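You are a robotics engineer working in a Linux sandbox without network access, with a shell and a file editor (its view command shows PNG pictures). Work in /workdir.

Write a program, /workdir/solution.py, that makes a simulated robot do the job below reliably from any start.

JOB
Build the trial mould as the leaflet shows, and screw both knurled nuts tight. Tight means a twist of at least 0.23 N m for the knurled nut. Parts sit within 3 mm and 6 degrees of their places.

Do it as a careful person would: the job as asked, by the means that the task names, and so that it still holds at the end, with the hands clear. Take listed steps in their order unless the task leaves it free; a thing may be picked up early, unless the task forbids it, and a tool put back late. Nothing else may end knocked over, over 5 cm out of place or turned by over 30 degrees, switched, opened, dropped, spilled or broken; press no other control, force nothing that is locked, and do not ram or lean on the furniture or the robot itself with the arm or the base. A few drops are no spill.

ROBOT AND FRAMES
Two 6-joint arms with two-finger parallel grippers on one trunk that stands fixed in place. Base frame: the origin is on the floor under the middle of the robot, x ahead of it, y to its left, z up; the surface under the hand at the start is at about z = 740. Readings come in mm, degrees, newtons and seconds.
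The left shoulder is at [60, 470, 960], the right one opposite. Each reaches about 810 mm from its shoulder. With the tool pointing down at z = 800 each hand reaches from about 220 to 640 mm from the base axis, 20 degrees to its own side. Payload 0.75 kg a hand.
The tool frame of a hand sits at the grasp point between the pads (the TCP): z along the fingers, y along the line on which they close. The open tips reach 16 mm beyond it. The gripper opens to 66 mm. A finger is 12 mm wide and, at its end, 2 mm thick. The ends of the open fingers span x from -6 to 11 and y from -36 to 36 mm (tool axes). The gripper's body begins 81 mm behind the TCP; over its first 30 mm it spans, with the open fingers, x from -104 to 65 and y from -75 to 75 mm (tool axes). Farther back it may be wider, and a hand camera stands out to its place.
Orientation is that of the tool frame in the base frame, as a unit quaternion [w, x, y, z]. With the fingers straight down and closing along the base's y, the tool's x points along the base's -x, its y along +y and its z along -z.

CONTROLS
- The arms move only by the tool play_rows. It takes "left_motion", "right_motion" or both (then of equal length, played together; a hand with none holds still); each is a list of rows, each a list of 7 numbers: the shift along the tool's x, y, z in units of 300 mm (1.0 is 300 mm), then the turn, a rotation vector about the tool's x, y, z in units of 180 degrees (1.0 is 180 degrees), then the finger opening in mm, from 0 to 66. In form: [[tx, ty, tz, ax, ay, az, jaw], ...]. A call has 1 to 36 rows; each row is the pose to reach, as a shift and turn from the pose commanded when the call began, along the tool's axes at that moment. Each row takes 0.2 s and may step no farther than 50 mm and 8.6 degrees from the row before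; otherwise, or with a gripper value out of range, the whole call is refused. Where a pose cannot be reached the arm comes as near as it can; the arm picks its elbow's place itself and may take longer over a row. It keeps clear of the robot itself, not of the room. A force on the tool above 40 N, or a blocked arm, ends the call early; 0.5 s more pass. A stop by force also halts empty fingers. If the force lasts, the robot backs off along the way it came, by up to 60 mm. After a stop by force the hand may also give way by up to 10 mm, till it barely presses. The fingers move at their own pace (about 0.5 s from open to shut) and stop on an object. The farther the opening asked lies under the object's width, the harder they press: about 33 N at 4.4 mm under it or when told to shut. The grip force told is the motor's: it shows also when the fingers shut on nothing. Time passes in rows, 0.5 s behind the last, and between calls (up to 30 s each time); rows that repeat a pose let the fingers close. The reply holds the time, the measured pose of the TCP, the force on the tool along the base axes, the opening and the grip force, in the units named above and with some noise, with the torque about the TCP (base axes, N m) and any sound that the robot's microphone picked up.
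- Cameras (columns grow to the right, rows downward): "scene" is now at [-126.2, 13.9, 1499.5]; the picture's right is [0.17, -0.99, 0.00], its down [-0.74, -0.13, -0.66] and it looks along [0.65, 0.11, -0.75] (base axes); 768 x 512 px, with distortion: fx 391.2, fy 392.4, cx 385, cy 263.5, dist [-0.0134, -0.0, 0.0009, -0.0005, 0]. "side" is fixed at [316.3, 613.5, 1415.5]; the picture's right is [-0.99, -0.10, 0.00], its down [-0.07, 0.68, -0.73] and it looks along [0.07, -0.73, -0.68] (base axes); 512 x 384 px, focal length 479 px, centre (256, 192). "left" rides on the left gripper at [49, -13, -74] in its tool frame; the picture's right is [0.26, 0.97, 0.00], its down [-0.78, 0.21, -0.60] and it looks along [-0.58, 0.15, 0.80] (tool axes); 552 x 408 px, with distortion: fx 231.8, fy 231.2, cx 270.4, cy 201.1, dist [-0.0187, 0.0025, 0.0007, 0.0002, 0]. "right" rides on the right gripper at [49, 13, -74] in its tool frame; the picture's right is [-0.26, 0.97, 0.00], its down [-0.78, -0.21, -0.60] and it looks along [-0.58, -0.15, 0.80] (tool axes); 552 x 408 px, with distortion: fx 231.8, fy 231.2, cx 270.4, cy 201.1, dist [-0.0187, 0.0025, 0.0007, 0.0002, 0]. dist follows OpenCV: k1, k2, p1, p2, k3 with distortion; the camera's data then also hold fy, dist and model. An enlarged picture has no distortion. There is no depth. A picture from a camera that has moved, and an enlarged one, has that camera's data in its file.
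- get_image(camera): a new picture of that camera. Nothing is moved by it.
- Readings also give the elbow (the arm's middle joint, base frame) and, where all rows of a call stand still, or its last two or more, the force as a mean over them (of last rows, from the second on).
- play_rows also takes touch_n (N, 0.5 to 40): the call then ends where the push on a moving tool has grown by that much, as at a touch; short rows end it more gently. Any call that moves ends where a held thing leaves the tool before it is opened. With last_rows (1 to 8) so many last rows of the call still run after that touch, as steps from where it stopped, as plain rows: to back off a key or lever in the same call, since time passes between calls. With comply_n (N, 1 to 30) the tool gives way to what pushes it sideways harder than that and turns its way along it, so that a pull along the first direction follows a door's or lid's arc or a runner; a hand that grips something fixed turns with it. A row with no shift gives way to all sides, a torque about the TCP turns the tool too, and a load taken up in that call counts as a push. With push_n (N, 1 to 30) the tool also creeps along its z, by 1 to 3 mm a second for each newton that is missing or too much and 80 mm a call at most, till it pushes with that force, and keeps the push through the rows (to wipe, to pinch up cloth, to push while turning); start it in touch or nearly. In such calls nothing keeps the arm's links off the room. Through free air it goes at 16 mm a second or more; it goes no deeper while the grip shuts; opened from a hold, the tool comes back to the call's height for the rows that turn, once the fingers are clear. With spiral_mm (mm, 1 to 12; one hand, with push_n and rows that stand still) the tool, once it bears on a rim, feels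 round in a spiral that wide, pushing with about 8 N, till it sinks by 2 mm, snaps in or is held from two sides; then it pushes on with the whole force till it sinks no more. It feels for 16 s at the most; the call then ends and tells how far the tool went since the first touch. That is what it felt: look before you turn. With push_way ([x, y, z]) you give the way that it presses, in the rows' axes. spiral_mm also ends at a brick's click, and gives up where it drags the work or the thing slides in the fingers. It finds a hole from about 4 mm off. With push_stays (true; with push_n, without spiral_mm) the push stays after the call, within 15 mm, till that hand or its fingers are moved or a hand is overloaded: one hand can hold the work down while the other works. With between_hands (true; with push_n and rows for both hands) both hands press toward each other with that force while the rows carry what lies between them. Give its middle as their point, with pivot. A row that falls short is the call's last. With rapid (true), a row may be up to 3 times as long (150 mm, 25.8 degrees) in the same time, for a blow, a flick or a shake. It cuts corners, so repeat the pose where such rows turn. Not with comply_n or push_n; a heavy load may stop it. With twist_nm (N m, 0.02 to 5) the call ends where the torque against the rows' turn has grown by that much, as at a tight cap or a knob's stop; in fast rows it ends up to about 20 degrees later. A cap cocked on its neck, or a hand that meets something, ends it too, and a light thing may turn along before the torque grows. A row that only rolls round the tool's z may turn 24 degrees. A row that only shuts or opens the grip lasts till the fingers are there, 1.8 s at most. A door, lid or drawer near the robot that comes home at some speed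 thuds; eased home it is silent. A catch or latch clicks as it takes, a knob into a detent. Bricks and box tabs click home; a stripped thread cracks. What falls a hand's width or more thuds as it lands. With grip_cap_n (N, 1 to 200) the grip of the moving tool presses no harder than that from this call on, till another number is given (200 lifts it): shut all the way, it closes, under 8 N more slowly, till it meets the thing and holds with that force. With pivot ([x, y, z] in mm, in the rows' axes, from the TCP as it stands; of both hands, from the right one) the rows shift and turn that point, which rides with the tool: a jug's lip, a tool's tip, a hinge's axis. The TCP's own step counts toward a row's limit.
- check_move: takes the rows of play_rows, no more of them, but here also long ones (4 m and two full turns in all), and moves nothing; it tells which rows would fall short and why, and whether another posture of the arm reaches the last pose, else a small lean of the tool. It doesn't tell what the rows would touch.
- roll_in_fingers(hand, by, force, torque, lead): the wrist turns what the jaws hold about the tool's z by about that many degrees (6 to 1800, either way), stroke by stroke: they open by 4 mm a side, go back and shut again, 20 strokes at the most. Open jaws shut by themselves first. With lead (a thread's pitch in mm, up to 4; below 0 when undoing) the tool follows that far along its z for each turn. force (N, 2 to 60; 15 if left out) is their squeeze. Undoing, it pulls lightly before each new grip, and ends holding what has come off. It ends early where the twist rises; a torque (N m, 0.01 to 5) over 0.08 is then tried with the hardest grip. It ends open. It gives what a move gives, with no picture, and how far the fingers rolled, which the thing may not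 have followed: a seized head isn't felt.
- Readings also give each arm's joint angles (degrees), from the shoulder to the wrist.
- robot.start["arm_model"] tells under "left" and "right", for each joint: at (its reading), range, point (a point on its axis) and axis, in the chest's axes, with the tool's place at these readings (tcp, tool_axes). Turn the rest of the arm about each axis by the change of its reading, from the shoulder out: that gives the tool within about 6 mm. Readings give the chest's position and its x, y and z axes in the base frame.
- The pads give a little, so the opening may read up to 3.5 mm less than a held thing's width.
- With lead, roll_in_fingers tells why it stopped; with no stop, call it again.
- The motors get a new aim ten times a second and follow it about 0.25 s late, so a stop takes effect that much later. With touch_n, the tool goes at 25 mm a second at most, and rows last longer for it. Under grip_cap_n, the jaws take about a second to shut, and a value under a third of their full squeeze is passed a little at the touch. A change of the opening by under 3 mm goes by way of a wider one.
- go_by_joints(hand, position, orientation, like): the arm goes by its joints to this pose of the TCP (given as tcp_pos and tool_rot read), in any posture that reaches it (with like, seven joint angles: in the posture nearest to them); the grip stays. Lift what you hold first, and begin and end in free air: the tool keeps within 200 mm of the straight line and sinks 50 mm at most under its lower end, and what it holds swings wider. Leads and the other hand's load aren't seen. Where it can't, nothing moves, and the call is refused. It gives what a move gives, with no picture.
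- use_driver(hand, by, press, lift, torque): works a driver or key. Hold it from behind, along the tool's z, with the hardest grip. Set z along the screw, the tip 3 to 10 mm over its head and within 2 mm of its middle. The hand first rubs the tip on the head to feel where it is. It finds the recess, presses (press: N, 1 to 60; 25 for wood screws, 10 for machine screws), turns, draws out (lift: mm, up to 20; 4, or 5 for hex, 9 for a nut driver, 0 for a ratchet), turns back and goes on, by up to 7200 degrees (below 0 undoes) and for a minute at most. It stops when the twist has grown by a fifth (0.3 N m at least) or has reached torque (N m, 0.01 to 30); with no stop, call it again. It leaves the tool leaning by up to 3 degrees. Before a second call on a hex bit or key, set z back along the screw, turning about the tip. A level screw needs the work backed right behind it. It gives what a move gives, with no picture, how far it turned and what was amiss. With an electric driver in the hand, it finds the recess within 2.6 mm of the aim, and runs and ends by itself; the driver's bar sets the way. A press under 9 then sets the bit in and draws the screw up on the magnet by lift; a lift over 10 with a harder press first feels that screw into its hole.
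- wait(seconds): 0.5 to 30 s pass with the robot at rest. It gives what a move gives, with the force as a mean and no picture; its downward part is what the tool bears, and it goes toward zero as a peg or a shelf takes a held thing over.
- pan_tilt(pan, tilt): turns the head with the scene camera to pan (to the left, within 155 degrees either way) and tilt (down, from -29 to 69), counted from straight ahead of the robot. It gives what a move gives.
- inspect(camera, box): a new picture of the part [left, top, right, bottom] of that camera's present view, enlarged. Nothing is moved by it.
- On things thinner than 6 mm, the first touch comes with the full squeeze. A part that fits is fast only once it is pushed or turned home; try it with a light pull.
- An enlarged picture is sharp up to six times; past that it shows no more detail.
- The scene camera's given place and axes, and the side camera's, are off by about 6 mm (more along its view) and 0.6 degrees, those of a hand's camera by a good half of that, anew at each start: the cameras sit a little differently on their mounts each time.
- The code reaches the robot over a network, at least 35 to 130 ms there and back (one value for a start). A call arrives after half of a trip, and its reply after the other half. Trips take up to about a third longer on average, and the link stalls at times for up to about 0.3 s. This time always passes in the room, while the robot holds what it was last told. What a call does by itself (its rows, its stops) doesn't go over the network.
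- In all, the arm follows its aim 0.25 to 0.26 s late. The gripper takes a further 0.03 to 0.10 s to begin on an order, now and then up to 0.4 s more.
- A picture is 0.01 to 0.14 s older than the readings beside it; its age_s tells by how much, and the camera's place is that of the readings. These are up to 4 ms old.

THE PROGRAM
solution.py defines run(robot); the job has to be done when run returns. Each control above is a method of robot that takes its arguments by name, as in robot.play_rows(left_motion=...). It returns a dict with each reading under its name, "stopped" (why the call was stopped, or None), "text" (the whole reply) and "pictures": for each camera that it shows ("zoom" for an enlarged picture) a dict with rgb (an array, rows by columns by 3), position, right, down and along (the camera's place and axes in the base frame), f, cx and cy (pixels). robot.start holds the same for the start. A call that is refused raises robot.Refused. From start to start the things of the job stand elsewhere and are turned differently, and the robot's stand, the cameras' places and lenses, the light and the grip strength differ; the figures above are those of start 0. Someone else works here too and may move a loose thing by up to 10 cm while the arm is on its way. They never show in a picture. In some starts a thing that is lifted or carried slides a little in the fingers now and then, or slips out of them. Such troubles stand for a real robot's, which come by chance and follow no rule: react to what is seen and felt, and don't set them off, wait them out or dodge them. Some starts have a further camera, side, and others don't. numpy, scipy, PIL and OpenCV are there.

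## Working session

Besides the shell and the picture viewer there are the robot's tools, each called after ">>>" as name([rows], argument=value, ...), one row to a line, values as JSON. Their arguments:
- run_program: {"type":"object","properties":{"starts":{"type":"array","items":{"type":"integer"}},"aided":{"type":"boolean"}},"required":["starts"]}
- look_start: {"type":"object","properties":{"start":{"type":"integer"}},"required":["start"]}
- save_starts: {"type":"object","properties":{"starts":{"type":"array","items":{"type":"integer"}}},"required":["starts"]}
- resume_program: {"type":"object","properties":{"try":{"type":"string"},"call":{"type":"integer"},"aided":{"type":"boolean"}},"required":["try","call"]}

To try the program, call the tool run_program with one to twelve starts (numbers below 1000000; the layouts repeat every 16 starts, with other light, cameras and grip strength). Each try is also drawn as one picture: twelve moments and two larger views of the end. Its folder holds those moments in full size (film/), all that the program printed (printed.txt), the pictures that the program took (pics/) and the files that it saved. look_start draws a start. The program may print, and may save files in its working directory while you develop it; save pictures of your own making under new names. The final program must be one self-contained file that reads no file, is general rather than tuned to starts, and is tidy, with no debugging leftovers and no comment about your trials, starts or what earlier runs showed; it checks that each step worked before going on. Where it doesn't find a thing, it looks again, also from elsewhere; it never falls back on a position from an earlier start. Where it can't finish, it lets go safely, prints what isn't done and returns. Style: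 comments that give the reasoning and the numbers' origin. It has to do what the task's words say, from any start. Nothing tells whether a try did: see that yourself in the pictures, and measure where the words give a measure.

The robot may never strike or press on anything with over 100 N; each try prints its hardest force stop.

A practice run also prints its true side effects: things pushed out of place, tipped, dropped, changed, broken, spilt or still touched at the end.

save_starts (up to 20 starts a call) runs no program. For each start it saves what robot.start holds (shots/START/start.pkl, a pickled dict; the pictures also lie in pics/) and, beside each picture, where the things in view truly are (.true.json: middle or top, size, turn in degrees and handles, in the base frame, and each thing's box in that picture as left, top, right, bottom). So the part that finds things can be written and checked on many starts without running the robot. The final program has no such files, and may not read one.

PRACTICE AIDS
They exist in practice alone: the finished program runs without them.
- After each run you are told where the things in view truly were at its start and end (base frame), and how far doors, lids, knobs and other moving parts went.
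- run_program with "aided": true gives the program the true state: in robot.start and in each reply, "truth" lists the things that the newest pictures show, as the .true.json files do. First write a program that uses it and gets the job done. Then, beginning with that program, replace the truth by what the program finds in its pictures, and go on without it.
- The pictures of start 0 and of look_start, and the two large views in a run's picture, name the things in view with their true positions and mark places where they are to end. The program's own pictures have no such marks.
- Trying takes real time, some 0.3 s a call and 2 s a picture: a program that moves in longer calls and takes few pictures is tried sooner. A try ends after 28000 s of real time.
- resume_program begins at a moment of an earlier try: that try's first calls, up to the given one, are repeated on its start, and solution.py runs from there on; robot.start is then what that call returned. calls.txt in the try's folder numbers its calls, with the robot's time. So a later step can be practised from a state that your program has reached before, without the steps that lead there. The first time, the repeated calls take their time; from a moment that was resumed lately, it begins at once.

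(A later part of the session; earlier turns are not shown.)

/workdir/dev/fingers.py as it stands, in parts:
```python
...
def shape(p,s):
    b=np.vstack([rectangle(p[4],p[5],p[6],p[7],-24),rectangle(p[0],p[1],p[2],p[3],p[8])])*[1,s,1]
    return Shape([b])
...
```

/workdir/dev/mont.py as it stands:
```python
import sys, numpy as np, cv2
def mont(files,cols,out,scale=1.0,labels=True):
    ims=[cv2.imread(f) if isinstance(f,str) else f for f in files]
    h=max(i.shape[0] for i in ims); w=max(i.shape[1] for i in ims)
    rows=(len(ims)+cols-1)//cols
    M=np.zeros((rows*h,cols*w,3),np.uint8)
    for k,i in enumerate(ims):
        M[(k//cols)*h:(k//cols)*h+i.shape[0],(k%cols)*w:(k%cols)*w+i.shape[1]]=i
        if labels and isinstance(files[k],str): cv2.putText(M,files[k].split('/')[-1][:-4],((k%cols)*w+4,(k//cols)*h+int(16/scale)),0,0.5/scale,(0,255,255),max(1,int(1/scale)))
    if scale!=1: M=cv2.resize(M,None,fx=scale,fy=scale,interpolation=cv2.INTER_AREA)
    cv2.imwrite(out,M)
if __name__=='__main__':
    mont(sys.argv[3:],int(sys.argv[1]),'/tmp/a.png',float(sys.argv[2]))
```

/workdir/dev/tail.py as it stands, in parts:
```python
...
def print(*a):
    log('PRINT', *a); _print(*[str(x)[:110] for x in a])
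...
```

```bash
cd /workdir; cat dev/slips.py; ls runs | awk -F_ '{print $1}' | uniq -c | tail -15; cat dev/mk.py
```

```text
import pickle,glob,sys,numpy as np
from scipy.spatial.transform import Rotation
np.set_printoptions(precision=0,suppress=True,linewidth=200)
for f in sorted(glob.glob('/workdir/runs/*/rec.pkl')):
    if len(sys.argv)>1 and not any(a in f for a in sys.argv[1:]): continue
    try: start,rec,*more=pickle.load(open(f,'rb'))
    except Exception as e: continue
    off=more[1] if more else 0
    for i,(n,k,r) in enumerate(rec):
        if isinstance(r,dict) and 'left the tool' in str(r.get('stopped')):
            h='left' if 'left_motion' in k else 'right'
            try: j=max(j for j in range(i) if isinstance(rec[j][2],dict) and rec[j][2].get(h+'_gripper_force',99)<8)
            except ValueError: continue
            rr=[x[2] for x in rec[j:i+1] if isinstance(x[2],dict) and h+'_tcp_pos' in x[2]]
            p0=np.array(rr[1][h+'_tcp_pos']); p=np.array(r[h+'_tcp_pos'])
            w,x,y,z=r[h+'_tool_rot']; R=Rotation.from_quat([x,y,z,w]).as_matrix()
            before=[t for x in rec[max(0,j-12):j] if isinstance(x[2],dict) for t in x[2].get('truth',[])]
            t0=min(before[::-1],key=lambda t:np.linalg.norm(np.array(t['centre'])-p0),default=None)
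            if t0 is None: continue
            allb={tuple(t['centre']) for x in rec[:j] if isinstance(x[2],dict) for t in x[2].get('truth',[]) if t['name']==t0['name']}
            after=[t for x in rec[i+1:i+12] if isinstance(x[2],dict) for t in x[2].get('truth',[]) if t['name']==t0['name'] and tuple(t['centre']) not in allb]
            t1=after[-1] if after else None
            print(f.split('/')[-2],i+off,t0['name'][:12],r['stopped'].split('(')[0][-7:],'/',len(k[h+'_motion']),[ (round(x['time']-rr[0]['time'],1),round(x[h+'_gripper_width']),round(x[h+'_gripper_force']),round(x[h+'_tcp_pos'][2]-p0[2])) for x in rr[-4:]],'went',(p-p0)[:2],'tilt %.0f'%np.degrees(np.arccos(-R[2,2])),'land',t1 and (np.array(t1['centre'])-t0['centre']), t1 and t1.get('tilt'))
      6 023
      3 024
      1 025
      6 026
      1 027
      1 028
      1 029
      1 030
      1 031
      1 032
      1 033
      2 034
      5 035
      6 036
      4 037
# mk.py [run state]  -> builds solution.py with instrumentation, optionally resuming from a saved state
import sys,glob,base64,ast
s=''.join(open(f).read() for f in sorted(glob.glob('/workdir/src/*.py')))+'\n\n'+open('/workdir/dev/tail.py').read()
if len(sys.argv)>2:
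    n=int(sys.argv[2]); s+='\nSTATE=%r; OFFSET=%d\n'%(base64.b64encode(open('/workdir/runs/%s/s%04d.z'%(sys.argv[1],n),'rb').read()),n)
ast.parse(s); open('/workdir/solution.py','w').write(s)
```

```bash
cd /workdir; python dev/slips.py | cut -c1-60,150-260 | tail -40; cat dev/tail.py
```

```text
015_start2 62 mould base p  row 4  / 4 [(7.7, 10, 28, 1), (9e None
016_start3 227 riser block  row 8  / 18 [(0.0, 66, 0, 0), (0
018_start1 506 knurled nut  row 4  / 9 [(0.0, 38, 0, 1), (1..] 0
018_start1 521 knurled nut  row 5  / 5 [(0.0, 38, 0, 0), (0.
020_start1 556 knurled nut row 17  / 19 [(1.6, 27, 10, 0), ( -2.] 0
020_start1 656 knurled nut row 19  / 19 [(1.5, 26, 9, 0), (2.  -2.] 0
023_start3 147 ejector plat  row 1  / 12 [(0.0, 38, 0, -4), 
023_start3 299 locating rin  row 3  / 3 [(0.0, 30, 0, 7), (1
023_start3 438 cavity plate  row 6  / 6 [(0.0, 66, 0, 0), (13. -8.] 0
023_start6 488 guide bush  row 3  / 11 [(0.0, 12, 0, -19), (
026_start5 151 ejector plat  row 2  / 16 [(0.0, 38, 0, -15),
035_start14 225 core plate  row 8  / 9 [(0.0, 66, 0, -1), (1 -12.   0.] 0
035_start14 446 locating rin  row 3  / 13 [(0.0, 49, 1, -20)
035_start15 43 core plate  row 1  / 4 [(0.0, 44, 0, 0), (1.2
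035_start15 587 locating rin  row 2  / 16 [(0.0, 38, 0, -11)
035_start26 31 copper inser  row 3  / 14 [(0.0, 30, 0, -4), 
037_start111 194 riser block row 14  / 14 [(0.0, 66, 0, 1), .  80.  25.] 18
# ---- development instrumentation (not part of the final program)
import pickle, time, traceback, sys
np.set_printoptions(precision=1, suppress=True, linewidth=220)
D6 = np.array([1, 1, 1, 57.3, 57.3, 57.3])
LOGF = open('log.txt', 'w'); REC = []; COUNT = collections.Counter()
def log(*a):
    _print('%4d' % (len(REC) + OFFSET), *a, file=LOGF, flush=True)
def _draw(view, bodies, others, k=2):
    im = (255 * (view.rgb[:, :, ::-1] / 255.) ** 0.8).astype(np.uint8)
    im = cv2.resize(im, None, fx=k, fy=k, interpolation=cv2.INTER_CUBIC)
    for b in bodies:
        t = Trace(view, b, others)
        if len(t):
            for (u, v), s in zip((t.pixels()[1] + 0.5) * k - 0.5, t.agreement()):
                cv2.circle(im, (int(round(u)), int(round(v))), 1 if k > 1 else 0, (0, 255, 0) if s > 0.5 else (255, 0, 255), -1)
    return im
class Spy:
    def __init__(self, robot):
        self.robot, self.start, self.Refused = robot, robot.start, robot.Refused
    def __getattr__(self, name):
        def call(**k):
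            try:
                r = getattr(self.robot, name)(**k)
            except self.Refused as e:
                log('REFUSED', name, e); REC.append((name, k, str(e))); raise
            REC.append((name, k, r)); COUNT[name] += 1
            if name == 'roll_in_fingers' or r.get('stopped') or 'sound' in r['text'].lower():
                log(name, {a: b for a, b in k.items() if 'motion' not in a}, 'STOP', r.get('stopped'), '|', ' / '.join(l for l in r['text'].split('\n') if not l.startswith(('left_', 'right_', 'chest', 'head', 'time')))[:500])
            return r
        return call
def wrapm(cls, name):
    def deco(f):
        old = getattr(cls, name)
        setattr(cls, name, lambda self, *a, **k: f(old, self, *a, **k))
    return deco
@wrapm(Eyes, 'look')
def _(old, self, arm, *a, **k):
    before = arm.tool; grip = arm.grip if arm.held else None; t0 = time.process_time()
    shown = old(self, arm, *a, **k)
    log('  look', arm.hand[0], 'innov', gap(before, arm.tool) * D6, 'grip', gap(grip, arm.grip) * D6 if arm.held else '',
        'held %.2f/%d' % agreement([arm.view], [arm.held], arm.in_view) if arm.held else '', ' '.join('%s%d/%d' % (p.kind[:2].upper() if p in self.bench.mould else p.kind[:2], 100 * s[0], s[1]) for p, s in shown.items()))
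    cv2.imwrite('v%04d.jpg' % (len(REC) + OFFSET), _draw(arm.view, [b for b in arm.in_view if isinstance(b, Part)], arm.in_view))
    return shown
@wrapm(Arm, 'follow')
def _(old, self, path, *a, **k):
    sag = self.sag.copy()
    try:
        return old(self, path, *a, **k)
    finally:
        with np.printoptions(precision=2):
            log('    follow', self.hand[0], len(path), 'to', self.read[:3, 3].round(), 'miss', (gap(forward(self.shoulder, path[-1]), self.read) * D6).round(1), 'sag', sag, 'F', np.array(self.reply[self.hand + '_ft_force']), 'w', self.width)
@wrapm(Arm, 'stir')
def _(old, self, r, d):
    b = self.read; old(self, r, d); log('  STIR', r, 'at %.1f' % ((self.calibration.true(b) @ self.grip)[2, 3] - TABLE), 'moved', gap(b, self.read) * D6)
@wrapm(Arm, 'peck')
def _(old, self, T, *a):
    old(self, T, *a); log('  PECK off', (gap(T, self.tool) * D6))
@wrapm(Hands, 'sink')
def _(old, self, arm, home, short):
    a = (gap(home, arm.tool @ arm.grip) * D6)[:3]
    old(self, arm, home, short); log('  sunk', arm.held.kind, 'from', a, 'short %.1f' % short, (gap(home, arm.tool @ arm.grip) * D6))
@wrapm(Eyes, 'height_on_pins')
def _(old, self, *a):
    share, part = old(self, *a); log('  on pins %.0f' % share, part and gap(self.bench.seat(self.bench.step), part.pose) * D6); return share, part
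@wrapm(Overview, 'find')
def _(old, self, kind, *a, **k):
    m, p = old(self, kind, *a, **k)
    if len(REC) + OFFSET > 8 or m < 0.45: log('  find', kind, '%.2f' % m, p and p.place, p and round(lean_of(p.pose)))
    return m, p
@wrapm(Job, 'survey')
def _(old, self):
    _save(self, 's%04d.z' % (len(REC) + OFFSET)); log('SURVEY', self.bench.lacking); before = list(self.bench.parts); old(self)
    truth = [t for n, k, r in REC[-8:] if isinstance(r, dict) for t in r.get('truth', [])]
    def near(p):
        t = min((t for t in truth[::-1] if t['name'] == p.name), key=lambda t: norm(p.middle - t['centre']), default=None)
        return '%s lean %d/%s off %.0f' % (p.kind, lean_of(p.pose), t and t.get('tilt'), norm(p.middle - t['centre']) if t else -1)
    log('  surveyed', self.bench.lacking, [near(p) for p in self.bench.parts if p not in before])
_print = print
def print(*a):
    log('PRINT', *a); _print(*[str(x)[:110] for x in a])
@wrapm(Arm, 'set_jaw')
def _(old, self, w, **k):
    b = self.read; old(self, w, **k); log('    jaw', w, '->', self.width, self.reply[self.hand + '_gripper_force'], 'moved', gap(b, self.read) * D6)
for _n in ('pick', 'carry', 'tow', 'fit'):
    @wrapm(Hands, _n)
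    def _(old, self, *a, _n=_n, **k):
        log(_n.upper(), *[x.kind if isinstance(x, (Part, Step)) else x.hand if isinstance(x, Arm) else
                          'tilt %d at %s' % (round(180 - lean_of(x.tool)), x.tool[:3, 3]) if isinstance(x, Hold) else
                          'to %s lean %d>%d' % (x.pose[:2, 3], lean_of(a[0].pose), lean_of(x.pose)) if isinstance(x, Shift) else '%d steps to %s %d' % (len(x.poses), x.poses[-1][:2, 3], yaw_of(x.poses[-1])) if isinstance(x, Tow) else x for x in a])
        return old(self, *a, **k)
@wrapm(Hands, 'tighten')
def _(old, self, arm, idle):
    n = len(REC); r = old(self, arm, idle)
    log('  TIGHTEN', '%.2f' % r, 'idle %.2f' % idle, 'roll %.0f' % arm.q[5], ' '.join('%d' % (-100 * arm.read[:3, 2] @ x[2][arm.hand + '_wrist_torque']) for x in REC[n:])); return r
@wrapm(Eyes, 'lies_otherwise')
def _(old, self, part, *a):
    b = lean_of(part.pose); r = old(self, part, *a); log('  attitude', part.kind, r, '%d>%d' % (b, lean_of(part.pose))); return r
import io, base64, zlib
def _save(job, f):
    names = {id(v): k for k, v in globals().items() if isinstance(v, (type, Shape)) and getattr(v, '__module__', '') == Job.__module__}
    names.update({id(v): 'SHAPES["%s"]' % k for k, v in SHAPES.items()})
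    class P(pickle.Pickler):
        def persistent_id(self, o):
            return 'SPY[0]' if isinstance(o, Spy) else 'None' if isinstance(o, (View, Trace)) or isinstance(o, dict) and 'rgb' in o else names.get(id(o))
    b = io.BytesIO(); P(b).dump(job); open(f, 'wb').write(zlib.compress(b.getvalue(), 1))
def _load(data):
    class U(pickle.Unpickler):
        def persistent_load(self, k): return eval(k)
    return U(io.BytesIO(zlib.decompress(data))).load()
SPY = [None]; STATE = None; OFFSET = 0
@wrapm(Job, 'advance')
def _(old, self):
    _save(self, 's%04d.z' % (len(REC) + OFFSET)); return old(self)
EXP = None
_run = run
def run(robot):
    SPY[0] = Spy(robot)
    try:
        if STATE:
            job = _load(base64.b64decode(STATE)); job.begun = True; job.bench.__dict__.setdefault('stuck', []); job.bench.__dict__.setdefault('decoys', {k: [] for k in KINDS}); job.bench.foreign[:105] = 130; [(p.__dict__.setdefault('strayed', False), p.__dict__.setdefault('set_aside', 0)) for p in job.bench.parts]; [a.take(a.reply) for a in job.arms]; job.build(); job.finish()
        elif EXP:
            EXP(Job(SPY[0]))
        else:
            _run(SPY[0])
    except Exception:
        log('CRASH', ' < '.join('%s:%d' % (f.name, f.lineno) for f in traceback.extract_tb(sys.exc_info()[2])[::-1] if f.name not in ('_', '<lambda>')), repr(sys.exc_info()[1])); print(repr(sys.exc_info()[1])[:200])
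    print(sum(COUNT.values()), 'calls', COUNT['get_image'] + COUNT['inspect'], 'pics cpu %.0f' % time.process_time())
    pickle.dump((robot.start, REC, STATE, OFFSET), open('rec.pkl', 'wb'))
```

```bash
cd /workdir; cat > dev/xd.sh <<'E'
#!/bin/bash
# xd.sh RUN STATE SEED "kinds"
python dev/mk.py $1 $2; cat dev/x_drop.py >> solution.py; echo "SEED=$3; DROPS='$4'.split()" >> solution.py
E
chmod +x dev/xd.sh; dev/xd.sh 037_start112 89 1 "ejector spring spring riser riser insert bush nut"; tail -2 solution.py
```

```text
Job.build = _build
SEED=1; DROPS='ejector spring spring riser riser insert bush nut'.split()
```

>>> resume_program(try="037_start112", call=89, aided=true)

```text
start 112: the program ran to its end; ended at 496 s after 190 calls; force stops 0; side effects: none; picture: runs/038_start112/film.png
truly, at the start (base frame, mm): mould base plate middle [492.0, -22.0, 796.0], turned -83.0 degrees; ejector plate middle [336.0, -62.0, 770.0], turned -94.0 degrees; core plate middle [432.0, 164.0, 749.0], turned -100.0 degrees; cavity plate middle [526.0, 196.0, 750.0], turned 91.0 degrees; riser block middle [296.0, 122.0, 756.0], turned -120.0 degrees; return spring middle [455.0, -141.0, 750.0], turned -136.0 degrees; copper insert middle [291.0, -178.0, 750.0], turned -56.0 degrees; guide bush middle [511.0, -315.0, 753.0], turned -64.0 degrees; riser block middle [285.0, 49.0, 756.0], turned 113.0 degrees; return spring middle [388.0, 7.0, 750.0], turned -142.0 degrees; copper insert middle [368.0, -142.0, 750.0], turned -51.0 degrees; guide bush middle [445.0, -219.0, 753.0], turned 61.0 degrees; sprue bush middle [513.0, -168.0, 755.0], turned -57.0 degrees; locating ring middle [348.0, -275.0, 745.0], turned -61.0 degrees; knurled nut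 middle [269.0, -41.0, 748.0], turned 1.0 degrees; knurled nut middle [498.0, -255.0, 748.0], turned 140.0 degrees
truly, at the end (base frame, mm): mould base plate middle [452.0, -152.0, 796.0], turned -108.0 degrees; ejector plate middle [334.0, -44.0, 770.0], turned -157.0 degrees; core plate middle [432.0, 164.0, 749.0], turned -100.0 degrees; cavity plate middle [526.0, 196.0, 750.0], turned 91.0 degrees; riser block middle [432.0, -78.0, 807.0], turned -129.0 degrees; return spring middle [382.0, -179.0, 750.0], turned -149.0 degrees; copper insert middle [412.0, -176.0, 766.0], turned -51.0 degrees; guide bush middle [511.0, -315.0, 753.0], turned -64.0 degrees; riser block middle [439.0, -86.0, 774.0], turned 47.0 degrees; return spring middle [430.0, -118.0, 766.0], turned -122.0 degrees; copper insert middle [364.0, -141.0, 750.0], turned -45.0 degrees; guide bush middle [453.0, -138.0, 769.0], turned 18.0 degrees; sprue bush middle [463.0, -305.0, 755.0], turned -28.0 degrees; locating ring middle [348.0, -275.0, 745.0], turned -61.0 degrees; knurled nut middle [395.0, -152.0, 752.0], turned 71.0 degrees; knurled nut middle [498.0, -255.0, 748.0], turned 140.0 degrees
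ejector 35 {(((61.0), (150.0), (38.0)), 13)}
spring 57 {(((-42.0), (52.0), (10.0)), 0)}
spring 31 {(((29.0), (26.0), (26.0)), 0), (((-42.0), (52.0), (10.0)), 0)}
riser 37 {(((66.0), (27.0), (34.0)), 4)}
riser 47 {(((65.0), (28.0), (34.0)), 4), (((70.0), (37.0), (67.0)), 4)}
insert 49 {(((-29.0), (25.0), (26.0)), 0)}
bush 32 {(((20.0), (-2.0), (29.0)), 0)}
nut 20 {(((-12.0), (49.0), (12.0)), 50)}
Not fitted: ejector plate, return spring, return spring, riser block, riser block, core plate, copper insert, 
190 calls 49 pics cpu 20
```

```bash
cd /workdir; cat dev/common.py; ls runs/038_start112 | head -20; python - <<'E'
import pickle,numpy as np,cv2
d=pickle.load(open('runs/038_start112/drops.pkl','rb'))
rows=[]
for kind,views,known,nm,foreign,truth in d[-1:]:
    print([v[0]['rgb'].shape for v in views])
    a=views[0][0]['rgb']; h=[v[0]['rgb'] for v in views[1:]]
    a=a[:, a.shape[1]//2-100:a.shape[1]//2+452]
    a=cv2.resize(a,(552,408)) if False else a[:408]
    rows.append(np.hstack([a]+h))
    print(truth[-1])
cv2.imwrite('/tmp/sheet.png',np.vstack(rows)[:,:,::-1])
E
```

```text
import sys, os, json, glob, pickle, time
import numpy as np, cv2
np.set_printoptions(precision=2,suppress=True,linewidth=200)
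sys.path.insert(0,'/workdir/dev')
from mont import mont
def load_src(upto='99'):
    g={}
    for f in sorted(glob.glob('/workdir/src/*.py')):
        if os.path.basename(f)[:2]<=upto: exec(compile(open(f).read(),f,'exec'),g)
    return g
def load_pic(path):
    d=json.load(open(path[:-4]+'.json'))
    d={k:(np.array(v) if isinstance(v,list) else v) for k,v in d.items()}
    d['rgb']=cv2.imread(path)[:,:,::-1].copy(); return d
KIND={'mould base plate':'base','ejector plate':'ejector','core plate':'core','cavity plate':'cavity','riser block':'riser','return spring':'spring','copper insert':'insert','guide bush':'bush','sprue bush':'sprue','locating ring':'ring','knurled nut':'nut'}
D6=np.array([1,1,1,57.2958,57.2958,57.2958])
def use(ns,upto='99'):
    g=load_src(upto); ns.update({k:v for k,v in g.items() if k[:2]!='__'}); return g
calls.txt
drops.pkl
film
film.png
log.txt
pics
printed.txt
rec.pkl
solution.py
v0091.jpg
v0102.jpg
v0104.jpg
v0106.jpg
v0118.jpg
v0120.jpg
v0122.jpg
v0136.jpg
v0138.jpg
v0141.jpg
v0143.jpg
[(512, 1356, 3), (408, 552, 3), (408, 552, 3)]
{'name': 'knurled nut', 'centre': [498.0, -255.0, 748.0], 'size': [28.0, 28.0, 17.0], 'yaw': 140.0, 'tilt': 0, 'foot_top_z': [740.0, 757.0]}
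```

View /tmp/sheet.png

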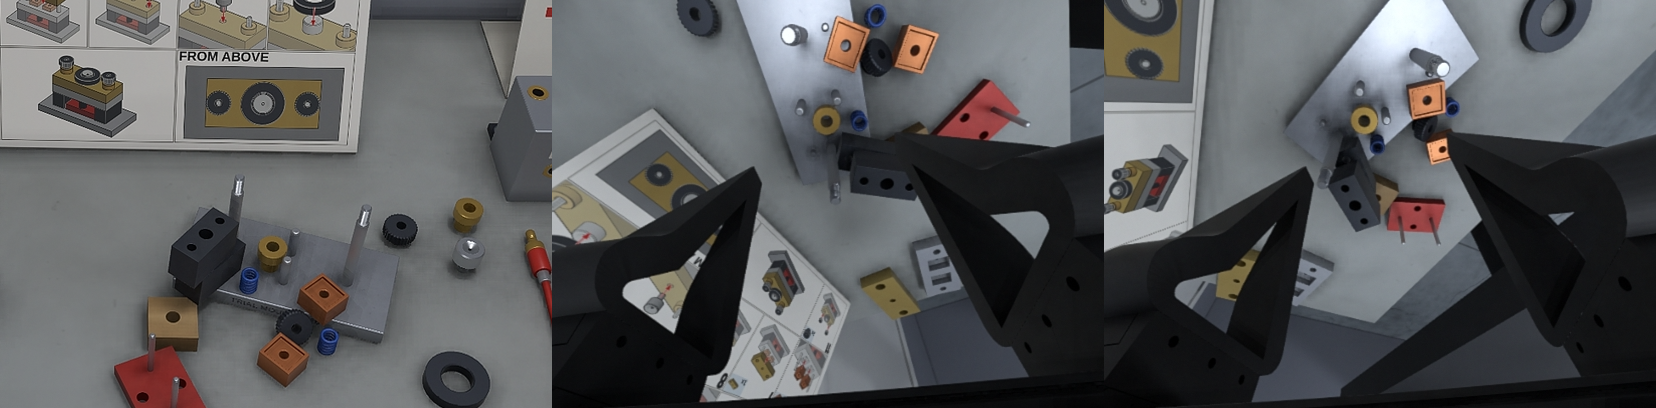

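```bash
cd /workdir; dev/xd.sh 037_start116 409 2 "bush sprue nut ring bush nut"
```

```text
(no output)
```

>>> resume_program(try="037_start116", call=409, aided=true)

```text
start 116: the program ran to its end; ended at 909 s after 131 calls; force stops 0; side effects: none; picture: runs/039_start116/film.png
truly, at the start (base frame, mm): mould base plate middle [490.0, 25.0, 796.0], turned -90.0 degrees; ejector plate middle [288.0, 217.0, 770.0], turned 49.0 degrees; core plate middle [426.0, 198.0, 749.0], turned -71.0 degrees; cavity plate middle [530.0, 195.0, 750.0], turned -95.0 degrees; riser block middle [326.0, -214.0, 756.0], turned 79.0 degrees; return spring middle [305.0, -155.0, 750.0], turned 24.0 degrees; copper insert middle [321.0, -45.0, 750.0], turned 51.0 degrees; guide bush middle [383.0, 64.0, 753.0], turned 99.0 degrees; riser block middle [328.0, 116.0, 756.0], turned -101.0 degrees; return spring middle [379.0, -71.0, 750.0], turned -45.0 degrees; copper insert middle [278.0, 54.0, 750.0], turned 14.0 degrees; guide bush middle [309.0, -268.0, 753.0], turned 122.0 degrees; sprue bush middle [566.0, 17.0, 755.0], turned -16.0 degrees; locating ring middle [476.0, -229.0, 745.0], turned 77.0 degrees; knurled nut middle [537.0, -145.0, 748.0], turned -47.0 degrees; knurled nut middle [481.0, -104.0, 748.0], turned -11.0 degrees
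truly, at the end (base frame, mm): mould base plate middle [438.0, -143.0, 796.0], turned -95.0 degrees; ejector plate middle [438.0, -143.0, 786.0], turned 85.0 degrees; core plate middle [438.0, -143.0, 797.0], turned -95.0 degrees; cavity plate middle [438.0, -144.0, 816.0], turned -95.0 degrees; riser block middle [442.0, -93.0, 772.0], turned 85.0 degrees; return spring middle [421.0, -142.0, 778.0], turned 57.0 degrees; copper insert middle [440.0, -122.0, 806.0], turned 85.0 degrees; guide bush middle [324.0, 9.0, 753.0], turned 169.0 degrees; riser block middle [433.0, -193.0, 772.0], turned -95.0 degrees; return spring middle [453.0, -145.0, 778.0], turned 30.0 degrees; copper insert middle [436.0, -164.0, 806.0], turned 85.0 degrees; guide bush middle [459.0, -244.0, 752.0], turned 70.0 degrees; sprue bush middle [432.0, -138.0, 838.0], turned -122.0 degrees; locating ring middle [421.0, -149.0, 846.0], turned 59.0 degrees; knurled nut middle [575.0, -183.0, 748.0], turned 170.0 degrees; knurled nut middle [343.0, -37.0, 754.0], turned 13.0 degrees
bush 24 {(((-96.0), (-36.0), (12.0)), 90)}
sprue 14 {(((9.0), (6.0), (101.0)), 0)}
nut 46 {(((99.0), (99.0), (14.0)), 90)}
ring 12 {(((-5.0), (11.0), (106.0)), 40)}
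bush 38 {(((-96.0), (-35.0), (12.0)), 90), (((143.0), (122.0), (13.0)), 180)}
nut 31 {(((99.0), (99.0), (14.0)), 90), (((-25.0), (-145.0), (8.0)), 180)}
Not fitted: guide bush, guide bush, sprue bush, locating ring, knurled nut, knurled nut.
131 calls 34 pics cpu 18
```

```bash
cd /workdir; dev/xd.sh 037_start117 315 3 "insert insert cavity"
```

```text
(no output)
```

>>> resume_program(try="037_start117", call=315, aided=true)

```text
start 117: the program ran to its end; ended at 679 s after 123 calls; force stops 0; side effects: tm bush0 on the floor; picture: runs/040_start117/film.png
truly, at the start (base frame, mm): mould base plate middle [614.0, -75.0, 796.0], turned -94.0 degrees; ejector plate middle [400.0, 122.0, 770.0], turned -63.0 degrees; core plate middle [515.0, 108.0, 749.0], turned -114.0 degrees; cavity plate middle [643.0, 121.0, 750.0], turned -82.0 degrees; riser block middle [417.0, -58.0, 756.0], turned -94.0 degrees; return spring middle [485.0, -154.0, 750.0], turned -1.0 degrees; copper insert middle [528.0, -47.0, 750.0], turned -129.0 degrees; guide bush middle [519.0, -215.0, 753.0], turned 81.0 degrees; riser block middle [611.0, -221.0, 756.0], turned -63.0 degrees; return spring middle [470.0, -192.0, 750.0], turned -96.0 degrees; copper insert middle [635.0, -348.0, 750.0], turned -78.0 degrees; guide bush middle [378.0, -292.0, 753.0], turned -82.0 degrees; sprue bush middle [528.0, -276.0, 755.0], turned 149.0 degrees; locating ring middle [452.0, -304.0, 745.0], turned -114.0 degrees; knurled nut middle [544.0, -365.0, 748.0], turned 170.0 degrees; knurled nut middle [408.0, -180.0, 748.0], turned 104.0 degrees
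truly, at the end (base frame, mm): mould base plate middle [492.0, -233.0, 796.0], turned -124.0 degrees; ejector plate middle [492.0, -233.0, 786.0], turned -125.0 degrees; core plate middle [493.0, -233.0, 797.0], turned -125.0 degrees; cavity plate middle [419.0, -216.0, 760.0], turned -125.0 degrees; riser block middle [464.0, -275.0, 772.0], turned -125.0 degrees; return spring middle [479.0, -224.0, 778.0], turned 38.0 degrees; copper insert middle [389.0, -148.0, 753.0], turned -180.0 degrees; guide bush middle [-751.0, 304.0, 12.0], turned -32.0 degrees; riser block middle [521.0, -191.0, 772.0], turned 55.0 degrees; return spring middle [505.0, -242.0, 778.0], turned -83.0 degrees; copper insert middle [496.0, -262.0, 816.0], turned -11.0 degrees; guide bush middle [378.0, -292.0, 753.0], turned -82.0 degrees; sprue bush middle [78.0, -165.0, 56.0], turned 89.0 degrees; locating ring middle [376.0, -106.0, 745.0], turned -31.0 degrees; knurled nut middle [544.0, -365.0, 748.0], turned 170.0 degrees; knurled nut middle [406.0, -184.0, 751.0], turned 105.0 degrees
insert 21 {(((-21.0), (-16.0), (76.0)), 0)}
insert 39 {(((-21.0), (-16.0), (76.0)), 0), (((19.0), (112.0), (13.0)), 90)}
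cavity 31 {(((-26.0), (73.0), (20.0)), 161)}
Not fitted: copper insert, copper insert, cavity plate, guide bush, guide bush, sprue bush, locating ring, knu
123 calls 25 pics cpu 14
```

```bash
cd /workdir; dev/xd.sh 037_start116 165 4 "riser riser core"
```

```text
(no output)
```

>>> resume_program(try="037_start116", call=165, aided=true)

```text
start 116: the program ran to its end; ended at 364 s after 53 calls; force stops 0; side effects: tm nut1 was dropped, not set down; tm riser0 was dropped, not set down; tm riser1 was dropped, not set down; picture: runs/041_start116/film.png
truly, at the start (base frame, mm): mould base plate middle [490.0, 25.0, 796.0], turned -90.0 degrees; ejector plate middle [288.0, 217.0, 770.0], turned 49.0 degrees; core plate middle [426.0, 198.0, 749.0], turned -71.0 degrees; cavity plate middle [530.0, 195.0, 750.0], turned -95.0 degrees; riser block middle [326.0, -214.0, 756.0], turned 79.0 degrees; return spring middle [305.0, -155.0, 750.0], turned 24.0 degrees; copper insert middle [321.0, -45.0, 750.0], turned 51.0 degrees; guide bush middle [383.0, 64.0, 753.0], turned 99.0 degrees; riser block middle [328.0, 116.0, 756.0], turned -101.0 degrees; return spring middle [379.0, -71.0, 750.0], turned -45.0 degrees; copper insert middle [278.0, 54.0, 750.0], turned 14.0 degrees; guide bush middle [309.0, -268.0, 753.0], turned 122.0 degrees; sprue bush middle [566.0, 17.0, 755.0], turned -16.0 degrees; locating ring middle [476.0, -229.0, 745.0], turned 77.0 degrees; knurled nut middle [537.0, -145.0, 748.0], turned -47.0 degrees; knurled nut middle [481.0, -104.0, 748.0], turned -11.0 degrees
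truly, at the end (base frame, mm): mould base plate middle [438.0, -143.0, 796.0], turned -95.0 degrees; ejector plate middle [438.0, -143.0, 786.0], turned 87.0 degrees; core plate middle [426.0, 198.0, 749.0], turned -71.0 degrees; cavity plate middle [530.0, 195.0, 750.0], turned -95.0 degrees; riser block middle [305.0, -213.0, 753.0], turned 83.0 degrees; return spring middle [422.0, -142.0, 778.0], turned 58.0 degrees; copper insert middle [319.0, -29.0, 750.0], turned 57.0 degrees; guide bush middle [383.0, 64.0, 753.0], turned 99.0 degrees; riser block middle [289.0, -77.0, 753.0], turned -127.0 degrees; return spring middle [454.0, -145.0, 778.0], turned 31.0 degrees; copper insert middle [278.0, 54.0, 750.0], turned 14.0 degrees; guide bush middle [309.0, -268.0, 753.0], turned 122.0 degrees; sprue bush middle [566.0, 17.0, 755.0], turned -16.0 degrees; locating ring middle [345.0, -120.0, 745.0], turned 77.0 degrees; knurled nut middle [537.0, -145.0, 748.0], turned -47.0 degrees; knurled nut middle [160.0, -62.0, 54.0], turned 84.0 degrees
riser 35 {(((-79.0), (121.0), (13.0)), 90)}
riser 14 {(((-79.0), (121.0), (13.0)), 90), (((55.0), (149.0), (13.0)), 90)}
TROUBLE core not where it was: riser, riser, insert, nut
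Not fitted: riser block, riser block, core plate, copper insert, copper insert, cavity plate, guide bush, guid
53 calls 13 pics cpu 10
```

```bash
cd /workdir; cat dev/ed.py; cat dev/clean.py; python - <<'E'
import pickle,numpy as np,cv2
rows=[]
for run,i in (('039_start116',-1),('040_start117',-1),('041_start116',-1)):
    d=pickle.load(open('runs/%s/drops.pkl'%run,'rb'))
    kind,views,known,nm,foreign,truth=d[i]
    a=views[0][0]['rgb']; h=[v[0]['rgb'] for v in views[1:]]
    a=a[50:458, a.shape[1]//2-100:a.shape[1]//2+452]
    while len(h)<2: h.append(h[0]*0)
    rows.append(np.hstack([a]+h))
cv2.imwrite('/tmp/sheet.png',np.vstack(rows[:2])[:,:,::-1])
E
```

```text
def sub(f,a,b):
    s=open(f).read(); assert s.count(a)==1,(f,a,s.count(a)); open(f,'w').write(s.replace(a,b))
def between(f,a,b,new):
    s=open(f).read(); i=s.index(a); j=s.index(b,i) if b else len(s); open(f,'w').write(s[:i]+new+s[j:])
PA,F,G,A,B,P,Y,H,J,T=['/workdir/'+x for x in 'src/25_parts.py src/35_find.py src/42_hand.py src/50_arm.py src/55_bench.py src/60_plan.py src/65_eyes.py src/70_hands.py src/80_job.py dev/tail.py'.split()]
# clean.py: rebuilds the chart of a run from its pictures
import sys; sys.path.insert(0,'/workdir/dev')
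from common import *
g=use(globals())
class FA(Arm):
    def __init__(s,side): s.shoulder=np.array([60,470.*side,960]); s.hand='LR'[side<0]; s.side=side
class FR:
    def __init__(s,run): s.d='/workdir/runs/%s/pics/'%run; s.q=[]
    def pan_tilt(s,**k): pass
    def get_image(s,camera):
        p=load_pic(sorted(glob.glob(s.d+'*_scene.png'))[1]); return {'pictures':{camera:p}}
    def inspect(s,**k): return {'pictures':{'zoom':load_pic(s.d+'%03d_zoom.png'%s.q.pop(0))}}
def job(run):
    J=Job.__new__(Job); J.robot=FR(run); J.bench=Bench(); J.arms=[FA(1),FA(-1)]; J.mirages=[]; J.begun=False
    z=[int(os.path.basename(f)[:3]) for f in sorted(glob.glob(J.robot.d+'*_zoom.png'))]
    J.robot.q=z[:2]; v=J.first_overview(); J.bench.chart(v); J.begun=True; J.zooms=z; J.view=v
    return J
def show(b,keep=None):
    H=b.relief().grown[0]; im=np.full(H.shape+(3,),255,np.uint8); im[b.free]=(200,255,200)
    if keep is not None: im[keep]=(255,220,170)
    im[H>0]=np.c_[H[H>0],np.full((H>0).sum(),60),255-H[H>0]]
    for s in(1,-1): cv2.circle(im,(700+s*470,-40),545,(150,150,150),2)
    return im[::-1,::-1][100:720,220:1250].copy()
```

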